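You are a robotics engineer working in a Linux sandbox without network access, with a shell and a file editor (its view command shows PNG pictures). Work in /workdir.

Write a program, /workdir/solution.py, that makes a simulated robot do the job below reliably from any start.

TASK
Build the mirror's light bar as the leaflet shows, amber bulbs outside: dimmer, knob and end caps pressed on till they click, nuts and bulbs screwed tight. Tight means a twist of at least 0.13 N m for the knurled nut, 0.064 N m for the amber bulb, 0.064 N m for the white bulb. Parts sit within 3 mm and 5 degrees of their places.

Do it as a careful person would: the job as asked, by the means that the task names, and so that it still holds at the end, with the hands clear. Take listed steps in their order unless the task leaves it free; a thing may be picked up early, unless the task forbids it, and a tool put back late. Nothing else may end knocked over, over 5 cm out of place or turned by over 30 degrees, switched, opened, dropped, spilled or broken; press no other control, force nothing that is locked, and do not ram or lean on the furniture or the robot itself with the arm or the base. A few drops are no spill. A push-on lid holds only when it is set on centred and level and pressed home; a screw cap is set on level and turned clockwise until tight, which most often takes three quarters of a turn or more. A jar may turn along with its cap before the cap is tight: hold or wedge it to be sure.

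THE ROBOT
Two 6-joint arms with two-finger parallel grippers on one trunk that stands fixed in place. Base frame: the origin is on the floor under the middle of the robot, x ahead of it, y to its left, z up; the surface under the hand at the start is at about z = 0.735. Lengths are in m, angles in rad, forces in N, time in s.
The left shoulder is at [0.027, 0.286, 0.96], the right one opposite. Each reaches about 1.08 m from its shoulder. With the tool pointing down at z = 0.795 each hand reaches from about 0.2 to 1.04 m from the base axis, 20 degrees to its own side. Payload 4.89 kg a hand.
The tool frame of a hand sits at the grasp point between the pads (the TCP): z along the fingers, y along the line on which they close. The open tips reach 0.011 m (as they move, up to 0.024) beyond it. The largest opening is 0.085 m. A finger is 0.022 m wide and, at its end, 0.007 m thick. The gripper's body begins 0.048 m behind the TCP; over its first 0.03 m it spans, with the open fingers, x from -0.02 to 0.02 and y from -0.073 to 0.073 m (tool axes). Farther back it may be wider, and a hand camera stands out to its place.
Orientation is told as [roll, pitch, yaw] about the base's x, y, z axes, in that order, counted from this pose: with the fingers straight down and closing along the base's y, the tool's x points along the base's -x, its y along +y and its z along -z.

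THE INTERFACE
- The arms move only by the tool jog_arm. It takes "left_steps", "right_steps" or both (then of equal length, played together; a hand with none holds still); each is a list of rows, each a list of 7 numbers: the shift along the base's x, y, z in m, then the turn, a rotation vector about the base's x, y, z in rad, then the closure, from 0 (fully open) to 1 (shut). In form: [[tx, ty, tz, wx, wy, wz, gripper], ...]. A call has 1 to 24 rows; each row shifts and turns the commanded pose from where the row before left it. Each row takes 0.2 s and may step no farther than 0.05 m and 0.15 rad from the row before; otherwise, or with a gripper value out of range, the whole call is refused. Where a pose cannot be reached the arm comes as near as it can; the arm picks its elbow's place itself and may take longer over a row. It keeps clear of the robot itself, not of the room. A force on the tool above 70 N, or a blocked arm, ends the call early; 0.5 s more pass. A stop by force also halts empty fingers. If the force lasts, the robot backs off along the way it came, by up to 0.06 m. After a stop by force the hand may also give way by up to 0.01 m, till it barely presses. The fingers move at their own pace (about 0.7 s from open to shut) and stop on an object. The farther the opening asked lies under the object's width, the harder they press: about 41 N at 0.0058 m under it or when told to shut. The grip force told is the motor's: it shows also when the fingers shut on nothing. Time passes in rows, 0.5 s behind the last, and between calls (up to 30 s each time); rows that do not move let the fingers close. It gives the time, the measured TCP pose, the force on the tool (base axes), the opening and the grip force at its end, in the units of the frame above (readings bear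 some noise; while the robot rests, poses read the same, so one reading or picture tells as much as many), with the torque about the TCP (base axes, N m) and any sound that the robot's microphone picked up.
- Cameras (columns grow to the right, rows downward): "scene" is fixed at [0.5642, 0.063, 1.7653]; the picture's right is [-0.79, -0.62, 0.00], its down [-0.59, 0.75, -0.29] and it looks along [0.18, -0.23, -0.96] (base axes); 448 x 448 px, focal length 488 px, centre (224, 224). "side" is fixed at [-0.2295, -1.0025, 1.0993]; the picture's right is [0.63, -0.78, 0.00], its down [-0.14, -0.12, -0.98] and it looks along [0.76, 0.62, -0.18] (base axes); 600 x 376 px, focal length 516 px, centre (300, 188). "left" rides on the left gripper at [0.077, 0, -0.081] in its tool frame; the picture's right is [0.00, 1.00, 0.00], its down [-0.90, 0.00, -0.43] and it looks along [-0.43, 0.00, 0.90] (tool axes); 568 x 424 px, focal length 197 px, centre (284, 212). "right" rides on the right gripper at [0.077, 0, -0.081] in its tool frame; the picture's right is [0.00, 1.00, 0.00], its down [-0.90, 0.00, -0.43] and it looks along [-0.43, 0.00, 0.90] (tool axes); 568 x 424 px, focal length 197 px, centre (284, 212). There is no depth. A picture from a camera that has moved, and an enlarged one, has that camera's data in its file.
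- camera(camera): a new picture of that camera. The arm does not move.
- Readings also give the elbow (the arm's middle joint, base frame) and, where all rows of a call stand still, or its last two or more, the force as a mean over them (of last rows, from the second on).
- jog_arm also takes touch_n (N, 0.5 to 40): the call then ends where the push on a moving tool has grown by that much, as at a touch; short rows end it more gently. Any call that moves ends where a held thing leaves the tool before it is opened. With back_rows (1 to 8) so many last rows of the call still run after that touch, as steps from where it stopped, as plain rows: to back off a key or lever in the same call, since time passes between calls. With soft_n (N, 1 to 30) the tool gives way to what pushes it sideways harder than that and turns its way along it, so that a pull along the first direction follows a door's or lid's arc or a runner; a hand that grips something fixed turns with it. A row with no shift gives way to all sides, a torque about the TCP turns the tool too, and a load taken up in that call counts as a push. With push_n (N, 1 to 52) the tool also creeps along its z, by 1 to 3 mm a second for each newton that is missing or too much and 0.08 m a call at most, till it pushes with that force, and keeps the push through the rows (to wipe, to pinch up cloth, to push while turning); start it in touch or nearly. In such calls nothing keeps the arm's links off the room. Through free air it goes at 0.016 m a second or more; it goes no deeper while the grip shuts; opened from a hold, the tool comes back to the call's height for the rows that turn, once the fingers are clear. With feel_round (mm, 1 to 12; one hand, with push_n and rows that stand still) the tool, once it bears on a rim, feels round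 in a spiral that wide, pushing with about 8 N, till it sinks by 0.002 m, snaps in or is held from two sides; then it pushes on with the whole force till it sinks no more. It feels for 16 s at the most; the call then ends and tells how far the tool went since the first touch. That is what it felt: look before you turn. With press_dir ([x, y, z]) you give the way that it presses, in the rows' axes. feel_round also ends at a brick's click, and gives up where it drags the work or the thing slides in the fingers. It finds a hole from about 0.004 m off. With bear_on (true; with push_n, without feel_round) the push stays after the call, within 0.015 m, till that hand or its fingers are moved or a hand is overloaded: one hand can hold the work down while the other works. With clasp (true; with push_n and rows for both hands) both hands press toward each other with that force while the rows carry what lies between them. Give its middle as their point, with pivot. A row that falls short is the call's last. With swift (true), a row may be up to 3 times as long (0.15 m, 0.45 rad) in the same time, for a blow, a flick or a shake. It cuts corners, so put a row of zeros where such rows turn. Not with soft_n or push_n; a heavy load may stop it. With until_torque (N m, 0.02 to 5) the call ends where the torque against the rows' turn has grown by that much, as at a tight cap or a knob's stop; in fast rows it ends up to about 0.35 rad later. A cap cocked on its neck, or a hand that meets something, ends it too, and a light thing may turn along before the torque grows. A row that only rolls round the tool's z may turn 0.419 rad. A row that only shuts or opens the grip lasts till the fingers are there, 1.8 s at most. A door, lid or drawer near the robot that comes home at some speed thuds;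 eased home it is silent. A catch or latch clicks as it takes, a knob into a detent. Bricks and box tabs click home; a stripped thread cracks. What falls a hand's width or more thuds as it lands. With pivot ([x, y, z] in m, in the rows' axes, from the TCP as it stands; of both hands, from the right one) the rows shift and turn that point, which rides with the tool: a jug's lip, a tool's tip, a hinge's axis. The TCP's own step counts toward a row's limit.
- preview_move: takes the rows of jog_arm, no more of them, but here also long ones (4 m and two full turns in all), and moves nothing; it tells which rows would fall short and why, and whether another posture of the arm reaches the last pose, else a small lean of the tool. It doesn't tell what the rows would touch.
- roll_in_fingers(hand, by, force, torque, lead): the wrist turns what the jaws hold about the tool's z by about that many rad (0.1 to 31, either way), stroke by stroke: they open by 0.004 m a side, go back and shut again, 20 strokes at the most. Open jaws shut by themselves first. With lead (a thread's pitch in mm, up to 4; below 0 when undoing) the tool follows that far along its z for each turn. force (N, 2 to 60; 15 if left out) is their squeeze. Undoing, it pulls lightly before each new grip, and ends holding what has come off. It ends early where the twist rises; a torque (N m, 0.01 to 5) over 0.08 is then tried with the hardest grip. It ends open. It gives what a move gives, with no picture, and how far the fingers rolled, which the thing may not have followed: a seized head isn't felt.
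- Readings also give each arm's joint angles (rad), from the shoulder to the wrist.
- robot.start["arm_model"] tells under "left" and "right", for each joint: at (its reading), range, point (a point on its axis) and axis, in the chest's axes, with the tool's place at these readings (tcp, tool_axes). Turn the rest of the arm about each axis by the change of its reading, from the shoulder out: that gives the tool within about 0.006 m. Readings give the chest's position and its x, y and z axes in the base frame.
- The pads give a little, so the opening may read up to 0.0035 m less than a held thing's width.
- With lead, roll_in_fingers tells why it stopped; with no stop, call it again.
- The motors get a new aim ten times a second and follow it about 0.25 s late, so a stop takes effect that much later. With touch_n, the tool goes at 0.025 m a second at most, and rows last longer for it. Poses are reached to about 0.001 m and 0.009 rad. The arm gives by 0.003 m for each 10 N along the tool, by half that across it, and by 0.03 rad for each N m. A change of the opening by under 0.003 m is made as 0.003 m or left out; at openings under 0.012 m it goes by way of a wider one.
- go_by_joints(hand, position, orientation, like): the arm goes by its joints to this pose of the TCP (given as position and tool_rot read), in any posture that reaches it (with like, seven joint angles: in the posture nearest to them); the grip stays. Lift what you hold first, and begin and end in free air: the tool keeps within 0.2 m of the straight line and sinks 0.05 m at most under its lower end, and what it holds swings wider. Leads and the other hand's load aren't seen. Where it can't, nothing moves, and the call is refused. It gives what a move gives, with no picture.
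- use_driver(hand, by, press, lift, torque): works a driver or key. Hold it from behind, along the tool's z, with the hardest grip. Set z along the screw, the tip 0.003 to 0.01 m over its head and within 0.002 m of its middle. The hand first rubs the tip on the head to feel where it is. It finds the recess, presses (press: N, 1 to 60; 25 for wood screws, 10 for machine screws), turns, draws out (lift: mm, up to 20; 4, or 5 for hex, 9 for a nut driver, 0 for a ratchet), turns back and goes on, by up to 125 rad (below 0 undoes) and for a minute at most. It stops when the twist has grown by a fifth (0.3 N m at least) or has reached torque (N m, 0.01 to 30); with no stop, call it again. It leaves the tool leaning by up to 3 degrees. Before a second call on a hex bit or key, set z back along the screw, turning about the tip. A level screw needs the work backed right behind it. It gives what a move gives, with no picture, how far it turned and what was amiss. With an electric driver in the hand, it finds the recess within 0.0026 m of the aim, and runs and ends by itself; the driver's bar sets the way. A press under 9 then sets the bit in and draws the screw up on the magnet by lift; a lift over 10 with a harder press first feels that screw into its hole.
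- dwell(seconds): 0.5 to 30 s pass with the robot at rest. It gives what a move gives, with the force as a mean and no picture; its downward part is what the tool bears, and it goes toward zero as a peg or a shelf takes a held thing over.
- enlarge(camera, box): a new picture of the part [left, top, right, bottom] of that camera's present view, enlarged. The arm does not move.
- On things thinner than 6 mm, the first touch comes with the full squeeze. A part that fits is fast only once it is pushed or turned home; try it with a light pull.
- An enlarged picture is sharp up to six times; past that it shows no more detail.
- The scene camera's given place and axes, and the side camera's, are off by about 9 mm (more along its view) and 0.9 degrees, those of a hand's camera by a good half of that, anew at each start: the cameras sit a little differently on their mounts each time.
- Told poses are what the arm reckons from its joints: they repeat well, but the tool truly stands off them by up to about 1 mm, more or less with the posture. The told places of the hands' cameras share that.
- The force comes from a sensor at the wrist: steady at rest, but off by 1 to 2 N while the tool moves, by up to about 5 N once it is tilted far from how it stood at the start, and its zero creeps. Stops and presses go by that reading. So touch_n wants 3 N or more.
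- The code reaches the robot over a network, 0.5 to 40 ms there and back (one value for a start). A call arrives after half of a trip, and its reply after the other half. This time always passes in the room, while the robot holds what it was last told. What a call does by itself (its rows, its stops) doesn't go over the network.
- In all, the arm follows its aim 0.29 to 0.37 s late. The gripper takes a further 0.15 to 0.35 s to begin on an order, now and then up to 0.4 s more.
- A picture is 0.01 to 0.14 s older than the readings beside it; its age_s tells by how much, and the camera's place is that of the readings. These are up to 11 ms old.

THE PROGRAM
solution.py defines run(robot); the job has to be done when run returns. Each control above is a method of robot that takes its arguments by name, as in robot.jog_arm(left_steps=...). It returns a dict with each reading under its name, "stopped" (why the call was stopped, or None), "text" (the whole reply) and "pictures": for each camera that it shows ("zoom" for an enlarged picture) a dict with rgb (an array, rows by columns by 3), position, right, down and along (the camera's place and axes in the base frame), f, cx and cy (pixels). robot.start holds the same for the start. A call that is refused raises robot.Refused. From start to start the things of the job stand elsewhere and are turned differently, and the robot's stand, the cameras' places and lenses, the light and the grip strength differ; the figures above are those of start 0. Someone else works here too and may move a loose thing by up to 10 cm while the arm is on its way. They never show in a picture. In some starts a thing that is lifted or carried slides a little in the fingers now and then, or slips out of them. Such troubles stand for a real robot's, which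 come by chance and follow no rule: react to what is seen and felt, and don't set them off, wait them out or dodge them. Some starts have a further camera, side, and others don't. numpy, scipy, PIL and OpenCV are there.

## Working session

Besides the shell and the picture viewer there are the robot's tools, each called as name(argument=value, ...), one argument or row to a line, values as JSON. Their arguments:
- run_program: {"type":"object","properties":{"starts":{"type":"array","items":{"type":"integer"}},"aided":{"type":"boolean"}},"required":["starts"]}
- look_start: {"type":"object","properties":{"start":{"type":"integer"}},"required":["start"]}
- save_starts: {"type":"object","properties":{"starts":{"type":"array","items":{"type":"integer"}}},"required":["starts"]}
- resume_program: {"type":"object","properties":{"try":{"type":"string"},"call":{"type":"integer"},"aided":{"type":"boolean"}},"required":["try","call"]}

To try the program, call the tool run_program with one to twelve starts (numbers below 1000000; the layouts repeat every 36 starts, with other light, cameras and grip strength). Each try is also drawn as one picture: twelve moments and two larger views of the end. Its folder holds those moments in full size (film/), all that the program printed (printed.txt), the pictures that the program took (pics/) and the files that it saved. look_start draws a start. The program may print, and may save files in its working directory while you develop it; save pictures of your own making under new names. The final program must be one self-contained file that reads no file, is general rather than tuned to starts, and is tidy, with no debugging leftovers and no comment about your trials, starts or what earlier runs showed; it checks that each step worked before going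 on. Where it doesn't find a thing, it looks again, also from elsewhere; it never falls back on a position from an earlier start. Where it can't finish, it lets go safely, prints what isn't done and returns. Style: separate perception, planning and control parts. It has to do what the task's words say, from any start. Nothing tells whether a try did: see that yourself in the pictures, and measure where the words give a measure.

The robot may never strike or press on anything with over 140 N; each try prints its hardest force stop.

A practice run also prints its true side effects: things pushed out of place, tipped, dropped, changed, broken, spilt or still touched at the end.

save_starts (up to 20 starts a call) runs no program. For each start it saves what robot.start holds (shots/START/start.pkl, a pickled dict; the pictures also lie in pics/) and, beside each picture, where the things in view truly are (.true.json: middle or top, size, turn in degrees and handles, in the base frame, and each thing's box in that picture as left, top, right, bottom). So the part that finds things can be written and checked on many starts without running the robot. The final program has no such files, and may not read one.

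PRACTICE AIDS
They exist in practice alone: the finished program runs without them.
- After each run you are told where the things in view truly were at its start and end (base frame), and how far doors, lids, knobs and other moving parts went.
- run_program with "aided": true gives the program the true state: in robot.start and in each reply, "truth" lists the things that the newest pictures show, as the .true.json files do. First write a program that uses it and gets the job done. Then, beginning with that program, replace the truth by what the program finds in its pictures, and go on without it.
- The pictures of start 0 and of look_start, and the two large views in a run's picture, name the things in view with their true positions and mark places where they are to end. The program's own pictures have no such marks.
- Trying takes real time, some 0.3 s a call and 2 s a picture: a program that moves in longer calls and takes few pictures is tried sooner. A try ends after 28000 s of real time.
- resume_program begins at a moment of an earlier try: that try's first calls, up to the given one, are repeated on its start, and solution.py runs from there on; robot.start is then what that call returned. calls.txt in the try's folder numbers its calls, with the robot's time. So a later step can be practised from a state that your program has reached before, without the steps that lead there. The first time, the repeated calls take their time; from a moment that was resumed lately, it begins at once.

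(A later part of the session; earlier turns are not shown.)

run_program(
  starts=[0,2,5,7,9,13,15,16,17,21,32,33],
)

```text
start 0: the program crashed; ended at 20 s after 10 calls; force stops 0; side effects: none; picture: runs/019_start0/film.png
truly, at the start (base frame, m): lamp rail middle [0.805, -0.26, 0.77], turned -90.0 degrees; steel cover middle [0.92, -0.298, 0.748], turned -92.0 degrees; brass rosette middle [0.637, -0.137, 0.74], turned 7.0 degrees; lamp sleeve middle [0.703, -0.561, 0.746], turned 63.0 degrees; brass rosette middle [0.721, -0.115, 0.74], turned 136.0 degrees; lamp sleeve middle [0.765, -0.55, 0.746], turned -93.0 degrees; brass rosette middle [0.618, -0.379, 0.74], turned -166.0 degrees; lamp sleeve middle [0.898, -0.526, 0.746], turned -148.0 degrees; brass rosette middle [0.7, -0.306, 0.74], turned 88.0 degrees; lamp sleeve middle [0.971, -0.539, 0.746], turned 34.0 degrees; dimmer module middle [0.653, -0.228, 0.75], turned 168.0 degrees; knurled nut middle [0.732, -0.502, 0.743], turned 33.0 degrees; end cap middle [0.656, -0.049, 0.743], turned 87.0 degrees; knurled nut middle [0.666, -0.484, 0.743], turned 22.0 degrees; end cap middle [0.61, -0.458, 0.743], turned -178.0 degrees; dimmer knob middle [0.698, -0.427, 0.743], turned 48.0 degrees
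truly, at the end (base frame, m): lamp rail middle [0.805, -0.26, 0.77], turned -90.0 degrees; steel cover middle [0.92, -0.298, 0.748], turned -92.0 degrees; brass rosette middle [0.637, -0.137, 0.74], turned 7.0 degrees; lamp sleeve middle [0.703, -0.561, 0.746], turned 63.0 degrees; brass rosette middle [0.721, -0.115, 0.74], turned 136.0 degrees; lamp sleeve middle [0.765, -0.55, 0.746], turned -93.0 degrees; brass rosette middle [0.618, -0.379, 0.74], turned -166.0 degrees; lamp sleeve middle [0.898, -0.526, 0.746], turned -148.0 degrees; brass rosette middle [0.7, -0.306, 0.74], turned 88.0 degrees; lamp sleeve middle [0.971, -0.539, 0.746], turned 34.0 degrees; dimmer module middle [0.653, -0.228, 0.75], turned 168.0 degrees; knurled nut middle [0.732, -0.502, 0.743], turned 33.0 degrees; end cap middle [0.656, -0.049, 0.743], turned 87.0 degrees; knurled nut middle [0.666, -0.484, 0.743], turned 22.0 degrees; end cap middle [0.61, -0.458, 0.743], turned -178.0 degrees; dimmer knob middle [0.698, -0.427, 0.743], turned 48.0 degrees
Traceback (most recent call last):
  File "solution.py", line 884, in run
    see(h,raised(h.arm,pose((rail[0,3]+0.02,rail[1,3]+h.side*dy,1.04),tool_axes(0,-0.2)),1.04),'far')
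                             ~~~~^^^^^
TypeError: 'NoneType' object is not subscriptable

start 2: the program ran to its end; ended at 64 s after 36 calls; force stops 0; side effects: none; picture: runs/019_start2/film.png
truly, at the start (base frame, m): lamp rail middle [0.766, -0.17, 0.77], turned -86.0 degrees; steel cover middle [0.895, -0.151, 0.748], turned -92.0 degrees; brass rosette middle [0.616, 0.064, 0.74], turned -92.0 degrees; lamp sleeve middle [0.589, -0.174, 0.746], turned -135.0 degrees; brass rosette middle [0.632, -0.017, 0.74], turned -95.0 degrees; lamp sleeve middle [0.682, -0.289, 0.746], turned -50.0 degrees; brass rosette middle [0.655, -0.113, 0.74], turned 85.0 degrees; lamp sleeve middle [0.809, -0.469, 0.746], turned 155.0 degrees; brass rosette middle [0.584, -0.099, 0.74], turned -3.0 degrees; lamp sleeve middle [1.015, -0.424, 0.746], turned -17.0 degrees; dimmer module middle [0.67, -0.446, 0.75], turned -176.0 degrees; knurled nut middle [0.689, -0.187, 0.743], turned 14.0 degrees; end cap middle [0.871, 0.077, 0.749], turned -87.0 degrees; knurled nut middle [0.615, -0.341, 0.743], turned 169.0 degrees; end cap middle [0.864, -0.388, 0.743], turned -177.0 degrees; dimmer knob middle [0.639, -0.386, 0.743], turned -81.0 degrees
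truly, at the end (base frame, m): lamp rail middle [0.766, -0.17, 0.77], turned -86.0 degrees; steel cover middle [0.895, -0.151, 0.748], turned -92.0 degrees; brass rosette middle [0.616, 0.064, 0.74], turned -92.0 degrees; lamp sleeve middle [0.589, -0.174, 0.746], turned -135.0 degrees; brass rosette middle [0.632, -0.017, 0.74], turned -95.0 degrees; lamp sleeve middle [0.682, -0.289, 0.746], turned -50.0 degrees; brass rosette middle [0.655, -0.113, 0.74], turned 85.0 degrees; lamp sleeve middle [0.809, -0.469, 0.746], turned 155.0 degrees; brass rosette middle [0.584, -0.099, 0.74], turned -3.0 degrees; lamp sleeve middle [1.015, -0.424, 0.746], turned -17.0 degrees; dimmer module middle [0.67, -0.446, 0.75], turned -176.0 degrees; knurled nut middle [0.689, -0.187, 0.743], turned 14.0 degrees; end cap middle [0.871, 0.077, 0.749], turned -87.0 degrees; knurled nut middle [0.615, -0.341, 0.743], turned 169.0 degrees; end cap middle [0.864, -0.388, 0.743], turned -177.0 degrees; dimmer knob middle [0.639, -0.386, 0.743], turned -81.0 degrees
left 0.91 3381 [ 0.7663 -0.1696] 93.75
right 0.87 3340 [ 0.7664 -0.1691] 93.73

start 5: the program crashed; ended at 19 s after 10 calls; force stops 0; side effects: none; picture: runs/019_start5/film.png
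truly, at the start (base frame, m): lamp rail middle [0.83, -0.265, 0.77], turned -90.0 degrees; steel cover middle [0.922, -0.217, 0.748], turned 89.0 degrees; brass rosette middle [0.682, -0.102, 0.74], turned -73.0 degrees; lamp sleeve middle [1.034, -0.433, 0.746], turned 0.0 degrees; brass rosette middle [0.716, -0.272, 0.74], turned 112.0 degrees; lamp sleeve middle [0.714, -0.489, 0.746], turned -173.0 degrees; brass rosette middle [0.72, -0.179, 0.74], turned 151.0 degrees; lamp sleeve middle [0.605, -0.347, 0.746], turned -129.0 degrees; brass rosette middle [0.695, -0.422, 0.74], turned -21.0 degrees; lamp sleeve middle [0.974, -0.532, 0.746], turned -104.0 degrees; dimmer module middle [0.644, -0.656, 0.75], turned 168.0 degrees; knurled nut middle [0.75, -0.339, 0.743], turned 177.0 degrees; end cap middle [0.992, 0.011, 0.743], turned 166.0 degrees; knurled nut middle [0.713, -0.33, 0.743], turned -98.0 degrees; end cap middle [0.787, -0.528, 0.743], turned -112.0 degrees; dimmer knob middle [0.998, -0.632, 0.743], turned 155.0 degrees
truly, at the end (base frame, m): lamp rail middle [0.83, -0.265, 0.77], turned -90.0 degrees; steel cover middle [0.922, -0.217, 0.748], turned 89.0 degrees; brass rosette middle [0.682, -0.102, 0.74], turned -73.0 degrees; lamp sleeve middle [1.034, -0.433, 0.746], turned 0.0 degrees; brass rosette middle [0.716, -0.272, 0.74], turned 112.0 degrees; lamp sleeve middle [0.714, -0.489, 0.746], turned -173.0 degrees; brass rosette middle [0.72, -0.179, 0.74], turned 151.0 degrees; lamp sleeve middle [0.605, -0.347, 0.746], turned -129.0 degrees; brass rosette middle [0.695, -0.422, 0.74], turned -21.0 degrees; lamp sleeve middle [0.974, -0.532, 0.746], turned -104.0 degrees; dimmer module middle [0.644, -0.656, 0.75], turned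 168.0 degrees; knurled nut middle [0.75, -0.339, 0.743], turned 177.0 degrees; end cap middle [0.992, 0.011, 0.743], turned 166.0 degrees; knurled nut middle [0.713, -0.33, 0.743], turned -98.0 degrees; end cap middle [0.787, -0.528, 0.743], turned -112.0 degrees; dimmer knob middle [0.998, -0.632, 0.743], turned 155.0 degrees
Traceback (most recent call last):
  File "solution.py", line 884, in run
    see(h,raised(h.arm,pose((rail[0,3]+0.02,rail[1,3]+h.side*dy,1.04),tool_axes(0,-0.2)),1.04),'far')
                             ~~~~^^^^^
TypeError: 'NoneType' object is not subscriptable

start 7: the program ran to its end; ended at 64 s after 36 calls; force stops 0; side effects: none; picture: runs/019_start7/film.png
truly, at the start (base frame, m): lamp rail middle [0.756, -0.22, 0.77], turned 85.0 degrees; steel cover middle [0.885, -0.164, 0.748], turned 88.0 degrees; brass rosette middle [0.644, 0.01, 0.74], turned -89.0 degrees; lamp sleeve middle [0.624, -0.081, 0.746], turned -69.0 degrees; brass rosette middle [0.566, 0.041, 0.74], turned 84.0 degrees; lamp sleeve middle [0.583, -0.38, 0.746], turned 173.0 degrees; brass rosette middle [0.588, -0.216, 0.74], turned -119.0 degrees; lamp sleeve middle [0.75, -0.49, 0.746], turned 8.0 degrees; brass rosette middle [0.739, 0.031, 0.74], turned -169.0 degrees; lamp sleeve middle [0.891, -0.432, 0.746], turned 148.0 degrees; dimmer module middle [0.634, -0.299, 0.75], turned 133.0 degrees; knurled nut middle [0.578, -0.548, 0.743], turned 0.0 degrees; end cap middle [0.778, 0.207, 0.743], turned -77.0 degrees; knurled nut middle [0.836, -0.405, 0.743], turned 57.0 degrees; end cap middle [0.649, -0.379, 0.743], turned 67.0 degrees; dimmer knob middle [0.958, -0.462, 0.743], turned 112.0 degrees
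truly, at the end (base frame, m): lamp rail middle [0.756, -0.22, 0.77], turned 85.0 degrees; steel cover middle [0.885, -0.164, 0.748], turned 88.0 degrees; brass rosette middle [0.644, 0.01, 0.74], turned -89.0 degrees; lamp sleeve middle [0.624, -0.081, 0.746], turned -69.0 degrees; brass rosette middle [0.566, 0.041, 0.74], turned 84.0 degrees; lamp sleeve middle [0.583, -0.38, 0.746], turned 173.0 degrees; brass rosette middle [0.588, -0.216, 0.74], turned -119.0 degrees; lamp sleeve middle [0.75, -0.49, 0.746], turned 8.0 degrees; brass rosette middle [0.739, 0.031, 0.74], turned -169.0 degrees; lamp sleeve middle [0.891, -0.432, 0.746], turned 148.0 degrees; dimmer module middle [0.634, -0.299, 0.75], turned 133.0 degrees; knurled nut middle [0.578, -0.548, 0.743], turned 0.0 degrees; end cap middle [0.778, 0.207, 0.743], turned -77.0 degrees; knurled nut middle [0.836, -0.405, 0.743], turned 57.0 degrees; end cap middle [0.649, -0.379, 0.743], turned 67.0 degrees; dimmer knob middle [0.958, -0.462, 0.743], turned 112.0 degrees
left 0.95 3318 [ 0.7559 -0.2199] 84.92
right 0.93 3563 [ 0.7547 -0.2193] 84.97

start 9: the program crashed; ended at 20 s after 10 calls; force stops 0; side effects: none; picture: runs/019_start9/film.png
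truly, at the start (base frame, m): lamp rail middle [0.837, -0.08, 0.77], turned -88.0 degrees; steel cover middle [0.92, -0.06, 0.748], turned -90.0 degrees; brass rosette middle [0.697, 0.121, 0.74], turned 149.0 degrees; lamp sleeve middle [0.942, -0.374, 0.746], turned -89.0 degrees; brass rosette middle [0.616, 0.167, 0.74], turned -40.0 degrees; lamp sleeve middle [0.779, -0.354, 0.746], turned 66.0 degrees; brass rosette middle [0.696, 0.029, 0.74], turned 158.0 degrees; lamp sleeve middle [0.743, -0.278, 0.746], turned 9.0 degrees; brass rosette middle [0.646, -0.043, 0.74], turned 88.0 degrees; lamp sleeve middle [0.648, -0.426, 0.746], turned 162.0 degrees; dimmer module middle [0.657, -0.116, 0.75], turned -78.0 degrees; knurled nut middle [0.715, -0.197, 0.743], turned -80.0 degrees; end cap middle [0.894, 0.304, 0.743], turned -28.0 degrees; knurled nut middle [0.653, -0.348, 0.743], turned 12.0 degrees; end cap middle [0.953, -0.292, 0.743], turned -67.0 degrees; dimmer knob middle [0.739, -0.156, 0.743], turned -12.0 degrees
truly, at the end (base frame, m): lamp rail middle [0.837, -0.08, 0.77], turned -88.0 degrees; steel cover middle [0.92, -0.06, 0.748], turned -90.0 degrees; brass rosette middle [0.697, 0.121, 0.74], turned 149.0 degrees; lamp sleeve middle [0.942, -0.374, 0.746], turned -89.0 degrees; brass rosette middle [0.616, 0.167, 0.74], turned -40.0 degrees; lamp sleeve middle [0.779, -0.354, 0.746], turned 66.0 degrees; brass rosette middle [0.696, 0.029, 0.74], turned 158.0 degrees; lamp sleeve middle [0.743, -0.278, 0.746], turned 9.0 degrees; brass rosette middle [0.646, -0.043, 0.74], turned 88.0 degrees; lamp sleeve middle [0.648, -0.426, 0.746], turned 162.0 degrees; dimmer module middle [0.657, -0.116, 0.75], turned -78.0 degrees; knurled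 nut middle [0.715, -0.197, 0.743], turned -80.0 degrees; end cap middle [0.894, 0.304, 0.743], turned -28.0 degrees; knurled nut middle [0.653, -0.348, 0.743], turned 12.0 degrees; end cap middle [0.953, -0.292, 0.743], turned -67.0 degrees; dimmer knob middle [0.739, -0.156, 0.743], turned -12.0 degrees
Traceback (most recent call last):
  File "solution.py", line 884, in run
    see(h,raised(h.arm,pose((rail[0,3]+0.02,rail[1,3]+h.side*dy,1.04),tool_axes(0,-0.2)),1.04),'far')
                             ~~~~^^^^^
TypeError: 'NoneType' object is not subscriptable

start 13: the program crashed; ended at 20 s after 10 calls; force stops 0; side effects: none; picture: runs/019_start13/film.png
truly, at the start (base frame, m): lamp rail middle [0.806, -0.228, 0.77], turned -83.0 degrees; steel cover middle [0.911, -0.23, 0.748], turned -90.0 degrees; brass rosette middle [0.693, 0.0, 0.74], turned -108.0 degrees; lamp sleeve middle [0.988, -0.512, 0.746], turned 22.0 degrees; brass rosette middle [0.63, -0.105, 0.74], turned -93.0 degrees; lamp sleeve middle [0.636, -0.494, 0.746], turned 170.0 degrees; brass rosette middle [0.65, -0.211, 0.74], turned 159.0 degrees; lamp sleeve middle [0.634, -0.359, 0.746], turned -63.0 degrees; brass rosette middle [0.702, -0.303, 0.74], turned 85.0 degrees; lamp sleeve middle [0.892, -0.493, 0.746], turned 61.0 degrees; dimmer module middle [0.612, -0.432, 0.75], turned 10.0 degrees; knurled nut middle [0.711, -0.242, 0.743], turned -71.0 degrees; end cap middle [0.98, -0.108, 0.743], turned 176.0 degrees; knurled nut middle [0.715, -0.459, 0.743], turned -132.0 degrees; end cap middle [0.978, -0.378, 0.743], turned -178.0 degrees; dimmer knob middle [0.661, -0.56, 0.743], turned 20.0 degrees
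truly, at the end (base frame, m): lamp rail middle [0.806, -0.228, 0.77], turned -83.0 degrees; steel cover middle [0.911, -0.23, 0.748], turned -90.0 degrees; brass rosette middle [0.693, 0.0, 0.74], turned -108.0 degrees; lamp sleeve middle [0.988, -0.512, 0.746], turned 22.0 degrees; brass rosette middle [0.63, -0.105, 0.74], turned -93.0 degrees; lamp sleeve middle [0.636, -0.494, 0.746], turned 170.0 degrees; brass rosette middle [0.65, -0.211, 0.74], turned 159.0 degrees; lamp sleeve middle [0.634, -0.359, 0.746], turned -63.0 degrees; brass rosette middle [0.702, -0.303, 0.74], turned 85.0 degrees; lamp sleeve middle [0.892, -0.493, 0.746], turned 61.0 degrees; dimmer module middle [0.612, -0.432, 0.75], turned 10.0 degrees; knurled nut middle [0.711, -0.242, 0.743], turned -71.0 degrees; end cap middle [0.98, -0.108, 0.743], turned 176.0 degrees; knurled nut middle [0.715, -0.459, 0.743], turned -132.0 degrees; end cap middle [0.978, -0.378, 0.743], turned -178.0 degrees; dimmer knob middle [0.661, -0.56, 0.743], turned 20.0 degrees
Traceback (most recent call last):
  File "solution.py", line 884, in run
    see(h,raised(h.arm,pose((rail[0,3]+0.02,rail[1,3]+h.side*dy,1.04),tool_axes(0,-0.2)),1.04),'far')
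                             ~~~~^^^^^
TypeError: 'NoneType' object is not subscriptable

start 15: the program crashed; ended at 19 s after 10 calls; force stops 0; side effects: none; picture: runs/019_start15/film.png
truly, at the start (base frame, m): lamp rail middle [0.85, -0.168, 0.77], turned -91.0 degrees; steel cover middle [1.011, -0.171, 0.748], turned -95.0 degrees; brass rosette middle [0.665, 0.197, 0.74], turned 88.0 degrees; lamp sleeve middle [0.722, -0.287, 0.746], turned 29.0 degrees; brass rosette middle [0.726, -0.024, 0.74], turned -151.0 degrees; lamp sleeve middle [0.76, -0.419, 0.746], turned 99.0 degrees; brass rosette middle [0.691, -0.119, 0.74], turned -84.0 degrees; lamp sleeve middle [1.005, -0.488, 0.746], turned 116.0 degrees; brass rosette middle [0.758, -0.133, 0.74], turned 81.0 degrees; lamp sleeve middle [0.864, -0.482, 0.746], turned 141.0 degrees; dimmer module middle [0.713, -0.504, 0.75], turned 171.0 degrees; knurled nut middle [0.68, -0.234, 0.743], turned -17.0 degrees; end cap middle [0.907, 0.186, 0.743], turned 91.0 degrees; knurled nut middle [0.917, -0.187, 0.743], turned 1.0 degrees; end cap middle [0.956, -0.396, 0.743], turned -88.0 degrees; dimmer knob middle [0.782, -0.287, 0.743], turned -68.0 degrees
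truly, at the end (base frame, m): lamp rail middle [0.85, -0.168, 0.77], turned -91.0 degrees; steel cover middle [1.011, -0.171, 0.748], turned -95.0 degrees; brass rosette middle [0.665, 0.197, 0.74], turned 88.0 degrees; lamp sleeve middle [0.722, -0.287, 0.746], turned 29.0 degrees; brass rosette middle [0.726, -0.024, 0.74], turned -151.0 degrees; lamp sleeve middle [0.76, -0.419, 0.746], turned 99.0 degrees; brass rosette middle [0.691, -0.119, 0.74], turned -84.0 degrees; lamp sleeve middle [1.005, -0.488, 0.746], turned 116.0 degrees; brass rosette middle [0.758, -0.133, 0.74], turned 81.0 degrees; lamp sleeve middle [0.864, -0.482, 0.746], turned 141.0 degrees; dimmer module middle [0.713, -0.504, 0.75], turned 171.0 degrees; knurled nut middle [0.68, -0.234, 0.743], turned -17.0 degrees; end cap middle [0.907, 0.186, 0.743], turned 91.0 degrees; knurled nut middle [0.917, -0.187, 0.743], turned 1.0 degrees; end cap middle [0.956, -0.396, 0.743], turned -88.0 degrees; dimmer knob middle [0.782, -0.287, 0.743], turned -68.0 degrees
Traceback (most recent call last):
  File "solution.py", line 884, in run
    see(h,raised(h.arm,pose((rail[0,3]+0.02,rail[1,3]+h.side*dy,1.04),tool_axes(0,-0.2)),1.04),'far')
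                             ~~~~^^^^^
TypeError: 'NoneType' object is not subscriptable

start 16: the program crashed; ended at 20 s after 10 calls; force stops 0; side effects: none; picture: runs/019_start16/film.png
truly, at the start (base frame, m): lamp rail middle [0.855, -0.06, 0.77], turned -90.0 degrees; steel cover middle [1.041, -0.093, 0.748], turned 91.0 degrees; brass rosette middle [0.667, 0.143, 0.74], turned -10.0 degrees; lamp sleeve middle [0.851, -0.333, 0.746], turned -44.0 degrees; brass rosette middle [0.718, -0.18, 0.74], turned -11.0 degrees; lamp sleeve middle [0.704, -0.4, 0.746], turned -139.0 degrees; brass rosette middle [0.776, -0.011, 0.74], turned 102.0 degrees; lamp sleeve middle [0.955, -0.366, 0.746], turned -19.0 degrees; brass rosette middle [0.675, -0.031, 0.74], turned -100.0 degrees; lamp sleeve middle [0.966, -0.206, 0.746], turned 15.0 degrees; dimmer module middle [0.705, -0.276, 0.75], turned -78.0 degrees; knurled nut middle [0.791, -0.189, 0.743], turned 8.0 degrees; end cap middle [0.663, 0.273, 0.743], turned -162.0 degrees; knurled nut middle [0.775, -0.315, 0.743], turned 97.0 degrees; end cap middle [0.926, -0.284, 0.743], turned 7.0 degrees; dimmer knob middle [0.948, -0.076, 0.743], turned 165.0 degrees
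truly, at the end (base frame, m): lamp rail middle [0.855, -0.06, 0.77], turned -90.0 degrees; steel cover middle [1.041, -0.093, 0.748], turned 91.0 degrees; brass rosette middle [0.667, 0.143, 0.74], turned -10.0 degrees; lamp sleeve middle [0.851, -0.333, 0.746], turned -44.0 degrees; brass rosette middle [0.718, -0.18, 0.74], turned -11.0 degrees; lamp sleeve middle [0.704, -0.4, 0.746], turned -139.0 degrees; brass rosette middle [0.776, -0.011, 0.74], turned 102.0 degrees; lamp sleeve middle [0.955, -0.366, 0.746], turned -19.0 degrees; brass rosette middle [0.675, -0.031, 0.74], turned -100.0 degrees; lamp sleeve middle [0.966, -0.206, 0.746], turned 15.0 degrees; dimmer module middle [0.705, -0.276, 0.75], turned -78.0 degrees; knurled nut middle [0.791, -0.189, 0.743], turned 8.0 degrees; end cap middle [0.663, 0.273, 0.743], turned -162.0 degrees; knurled nut middle [0.775, -0.315, 0.743], turned 97.0 degrees; end cap middle [0.926, -0.284, 0.743], turned 7.0 degrees; dimmer knob middle [0.948, -0.076, 0.743], turned 165.0 degrees
Traceback (most recent call last):
  File "solution.py", line 884, in run
    see(h,raised(h.arm,pose((rail[0,3]+0.02,rail[1,3]+h.side*dy,1.04),tool_axes(0,-0.2)),1.04),'far')
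                             ~~~~^^^^^
TypeError: 'NoneType' object is not subscriptable

start 17: the program crashed; ended at 20 s after 10 calls; force stops 0; side effects: none; picture: runs/019_start17/film.png
truly, at the start (base frame, m): lamp rail middle [0.782, -0.269, 0.77], turned -86.0 degrees; steel cover middle [0.908, -0.252, 0.748], turned -101.0 degrees; brass rosette middle [0.687, -0.037, 0.74], turned -61.0 degrees; lamp sleeve middle [0.746, -0.543, 0.746], turned 21.0 degrees; brass rosette middle [0.643, -0.228, 0.74], turned 89.0 degrees; lamp sleeve middle [0.647, -0.532, 0.746], turned -102.0 degrees; brass rosette middle [0.654, -0.145, 0.74], turned -126.0 degrees; lamp sleeve middle [0.914, -0.528, 0.746], turned 80.0 degrees; brass rosette middle [0.636, -0.359, 0.74], turned 102.0 degrees; lamp sleeve middle [0.815, -0.584, 0.746], turned 148.0 degrees; dimmer module middle [0.683, -0.458, 0.75], turned -44.0 degrees; knurled nut middle [0.6, -0.441, 0.743], turned 115.0 degrees; end cap middle [0.779, -0.023, 0.749], turned -110.0 degrees; knurled nut middle [0.598, -0.54, 0.743], turned -66.0 degrees; end cap middle [0.914, -0.597, 0.743], turned 143.0 degrees; dimmer knob middle [0.606, -0.6, 0.743], turned 47.0 degrees
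truly, at the end (base frame, m): lamp rail middle [0.782, -0.269, 0.77], turned -86.0 degrees; steel cover middle [0.908, -0.252, 0.748], turned -101.0 degrees; brass rosette middle [0.687, -0.037, 0.74], turned -61.0 degrees; lamp sleeve middle [0.746, -0.543, 0.746], turned 21.0 degrees; brass rosette middle [0.643, -0.228, 0.74], turned 89.0 degrees; lamp sleeve middle [0.647, -0.532, 0.746], turned -102.0 degrees; brass rosette middle [0.654, -0.145, 0.74], turned -126.0 degrees; lamp sleeve middle [0.914, -0.528, 0.746], turned 80.0 degrees; brass rosette middle [0.636, -0.359, 0.74], turned 102.0 degrees; lamp sleeve middle [0.815, -0.584, 0.746], turned 148.0 degrees; dimmer module middle [0.683, -0.458, 0.75], turned -44.0 degrees; knurled nut middle [0.6, -0.441, 0.743], turned 115.0 degrees; end cap middle [0.779, -0.023, 0.749], turned -110.0 degrees; knurled nut middle [0.598, -0.54, 0.743], turned -66.0 degrees; end cap middle [0.914, -0.597, 0.743], turned 143.0 degrees; dimmer knob middle [0.606, -0.6, 0.743], turned 47.0 degrees
Traceback (most recent call last):
  File "solution.py", line 884, in run
    see(h,raised(h.arm,pose((rail[0,3]+0.02,rail[1,3]+h.side*dy,1.04),tool_axes(0,-0.2)),1.04),'far')
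                             ~~~~^^^^^
TypeError: 'NoneType' object is not subscriptable

start 21: the program crashed; ended at 20 s after 10 calls; force stops 0; side effects: none; picture: runs/019_start21/film.png
truly, at the start (base frame, m): lamp rail middle [0.836, -0.116, 0.77], turned -90.0 degrees; steel cover middle [0.928, -0.096, 0.748], turned -93.0 degrees; brass rosette middle [0.75, 0.026, 0.74], turned -133.0 degrees; lamp sleeve middle [0.933, -0.362, 0.746], turned 51.0 degrees; brass rosette middle [0.66, 0.025, 0.74], turned 39.0 degrees; lamp sleeve middle [0.643, -0.166, 0.746], turned 14.0 degrees; brass rosette middle [0.706, -0.061, 0.74], turned -8.0 degrees; lamp sleeve middle [1.025, -0.474, 0.746], turned -123.0 degrees; brass rosette middle [0.754, -0.222, 0.74], turned -80.0 degrees; lamp sleeve middle [0.92, -0.427, 0.746], turned -109.0 degrees; dimmer module middle [0.658, -0.346, 0.75], turned 2.0 degrees; knurled nut middle [0.698, -0.196, 0.743], turned 131.0 degrees; end cap middle [1.057, 0.131, 0.743], turned -58.0 degrees; knurled nut middle [0.732, -0.152, 0.743], turned -56.0 degrees; end cap middle [0.835, -0.427, 0.743], turned 165.0 degrees; dimmer knob middle [0.822, -0.357, 0.743], turned -85.0 degrees
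truly, at the end (base frame, m): lamp rail middle [0.836, -0.116, 0.77], turned -90.0 degrees; steel cover middle [0.928, -0.096, 0.748], turned -93.0 degrees; brass rosette middle [0.75, 0.026, 0.74], turned -133.0 degrees; lamp sleeve middle [0.933, -0.362, 0.746], turned 51.0 degrees; brass rosette middle [0.66, 0.025, 0.74], turned 39.0 degrees; lamp sleeve middle [0.643, -0.166, 0.746], turned 14.0 degrees; brass rosette middle [0.706, -0.061, 0.74], turned -8.0 degrees; lamp sleeve middle [1.025, -0.474, 0.746], turned -123.0 degrees; brass rosette middle [0.754, -0.222, 0.74], turned -80.0 degrees; lamp sleeve middle [0.92, -0.427, 0.746], turned -109.0 degrees; dimmer module middle [0.658, -0.346, 0.75], turned 2.0 degrees; knurled nut middle [0.698, -0.196, 0.743], turned 131.0 degrees; end cap middle [1.057, 0.131, 0.743], turned -58.0 degrees; knurled nut middle [0.732, -0.152, 0.743], turned -56.0 degrees; end cap middle [0.835, -0.427, 0.743], turned 165.0 degrees; dimmer knob middle [0.822, -0.357, 0.743], turned -85.0 degrees
Traceback (most recent call last):
  File "solution.py", line 884, in run
    see(h,raised(h.arm,pose((rail[0,3]+0.02,rail[1,3]+h.side*dy,1.04),tool_axes(0,-0.2)),1.04),'far')
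                             ~~~~^^^^^
TypeError: 'NoneType' object is not subscriptable

start 32: the program crashed; ended at 20 s after 10 calls; force stops 0; side effects: none; picture: runs/019_start32/film.png
truly, at the start (base frame, m): lamp rail middle [0.823, -0.032, 0.77], turned -86.0 degrees; steel cover middle [0.92, -0.06, 0.748], turned -90.0 degrees; brass rosette middle [0.646, 0.076, 0.74], turned -106.0 degrees; lamp sleeve middle [0.733, -0.393, 0.746], turned -126.0 degrees; brass rosette middle [0.651, 0.003, 0.74], turned -11.0 degrees; lamp sleeve middle [0.725, -0.251, 0.746], turned -134.0 degrees; brass rosette middle [0.74, 0.04, 0.74], turned -177.0 degrees; lamp sleeve middle [0.863, -0.354, 0.746], turned 7.0 degrees; brass rosette middle [0.625, -0.089, 0.74], turned 119.0 degrees; lamp sleeve middle [0.652, -0.392, 0.746], turned -147.0 degrees; dimmer module middle [0.724, -0.029, 0.75], turned -128.0 degrees; knurled nut middle [0.738, -0.173, 0.743], turned -44.0 degrees; end cap middle [0.922, 0.158, 0.749], turned -95.0 degrees; knurled nut middle [0.728, -0.11, 0.743], turned -96.0 degrees; end cap middle [0.998, -0.39, 0.743], turned -1.0 degrees; dimmer knob middle [0.774, -0.325, 0.743], turned 149.0 degrees
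truly, at the end (base frame, m): lamp rail middle [0.823, -0.032, 0.77], turned -86.0 degrees; steel cover middle [0.92, -0.06, 0.748], turned -90.0 degrees; brass rosette middle [0.646, 0.076, 0.74], turned -106.0 degrees; lamp sleeve middle [0.733, -0.393, 0.746], turned -126.0 degrees; brass rosette middle [0.651, 0.003, 0.74], turned -11.0 degrees; lamp sleeve middle [0.725, -0.251, 0.746], turned -134.0 degrees; brass rosette middle [0.74, 0.04, 0.74], turned -177.0 degrees; lamp sleeve middle [0.863, -0.354, 0.746], turned 7.0 degrees; brass rosette middle [0.625, -0.089, 0.74], turned 119.0 degrees; lamp sleeve middle [0.652, -0.392, 0.746], turned -147.0 degrees; dimmer module middle [0.724, -0.029, 0.75], turned -128.0 degrees; knurled nut middle [0.738, -0.173, 0.743], turned -44.0 degrees; end cap middle [0.922, 0.158, 0.749], turned -95.0 degrees; knurled nut middle [0.728, -0.11, 0.743], turned -96.0 degrees; end cap middle [0.998, -0.39, 0.743], turned -1.0 degrees; dimmer knob middle [0.774, -0.325, 0.743], turned 149.0 degrees
Traceback (most recent call last):
  File "solution.py", line 884, in run
    see(h,raised(h.arm,pose((rail[0,3]+0.02,rail[1,3]+h.side*dy,1.04),tool_axes(0,-0.2)),1.04),'far')
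                             ~~~~^^^^^
TypeError: 'NoneType' object is not subscriptable

start 33: the program crashed; ended at 19 s after 10 calls; force stops 0; side effects: none; picture: runs/019_start33/film.png
truly, at the start (base frame, m): lamp rail middle [0.765, -0.012, 0.77], turned 86.0 degrees; steel cover middle [0.891, -0.062, 0.748], turned -80.0 degrees; brass rosette middle [0.611, 0.158, 0.74], turned -154.0 degrees; lamp sleeve middle [0.742, -0.268, 0.746], turned 34.0 degrees; brass rosette middle [0.673, 0.038, 0.74], turned 84.0 degrees; lamp sleeve middle [0.647, -0.241, 0.746], turned -107.0 degrees; brass rosette middle [0.583, 0.085, 0.74], turned -100.0 degrees; lamp sleeve middle [0.68, -0.104, 0.746], turned 127.0 degrees; brass rosette middle [0.566, -0.216, 0.74], turned 88.0 degrees; lamp sleeve middle [0.601, -0.139, 0.746], turned 136.0 degrees; dimmer module middle [0.578, 0.01, 0.75], turned -77.0 degrees; knurled nut middle [0.566, -0.448, 0.743], turned 61.0 degrees; end cap middle [0.996, 0.134, 0.743], turned -39.0 degrees; knurled nut middle [0.598, -0.296, 0.743], turned -22.0 degrees; end cap middle [0.925, -0.354, 0.743], turned 147.0 degrees; dimmer knob middle [0.865, -0.359, 0.743], turned 36.0 degrees
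truly, at the end (base frame, m): lamp rail middle [0.765, -0.012, 0.77], turned 86.0 degrees; steel cover middle [0.891, -0.062, 0.748], turned -80.0 degrees; brass rosette middle [0.611, 0.158, 0.74], turned -154.0 degrees; lamp sleeve middle [0.742, -0.268, 0.746], turned 34.0 degrees; brass rosette middle [0.673, 0.038, 0.74], turned 84.0 degrees; lamp sleeve middle [0.647, -0.241, 0.746], turned -107.0 degrees; brass rosette middle [0.583, 0.085, 0.74], turned -100.0 degrees; lamp sleeve middle [0.68, -0.104, 0.746], turned 127.0 degrees; brass rosette middle [0.566, -0.216, 0.74], turned 88.0 degrees; lamp sleeve middle [0.601, -0.139, 0.746], turned 136.0 degrees; dimmer module middle [0.578, 0.01, 0.75], turned -77.0 degrees; knurled nut middle [0.566, -0.448, 0.743], turned 61.0 degrees; end cap middle [0.996, 0.134, 0.743], turned -39.0 degrees; knurled nut middle [0.598, -0.296, 0.743], turned -22.0 degrees; end cap middle [0.925, -0.354, 0.743], turned 147.0 degrees; dimmer knob middle [0.865, -0.359, 0.743], turned 36.0 degrees
Traceback (most recent call last):
  File "solution.py", line 884, in run
    see(h,raised(h.arm,pose((rail[0,3]+0.02,rail[1,3]+h.side*dy,1.04),tool_axes(0,-0.2)),1.04),'far')
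                             ~~~~^^^^^
TypeError: 'NoneType' object is not subscriptable
```

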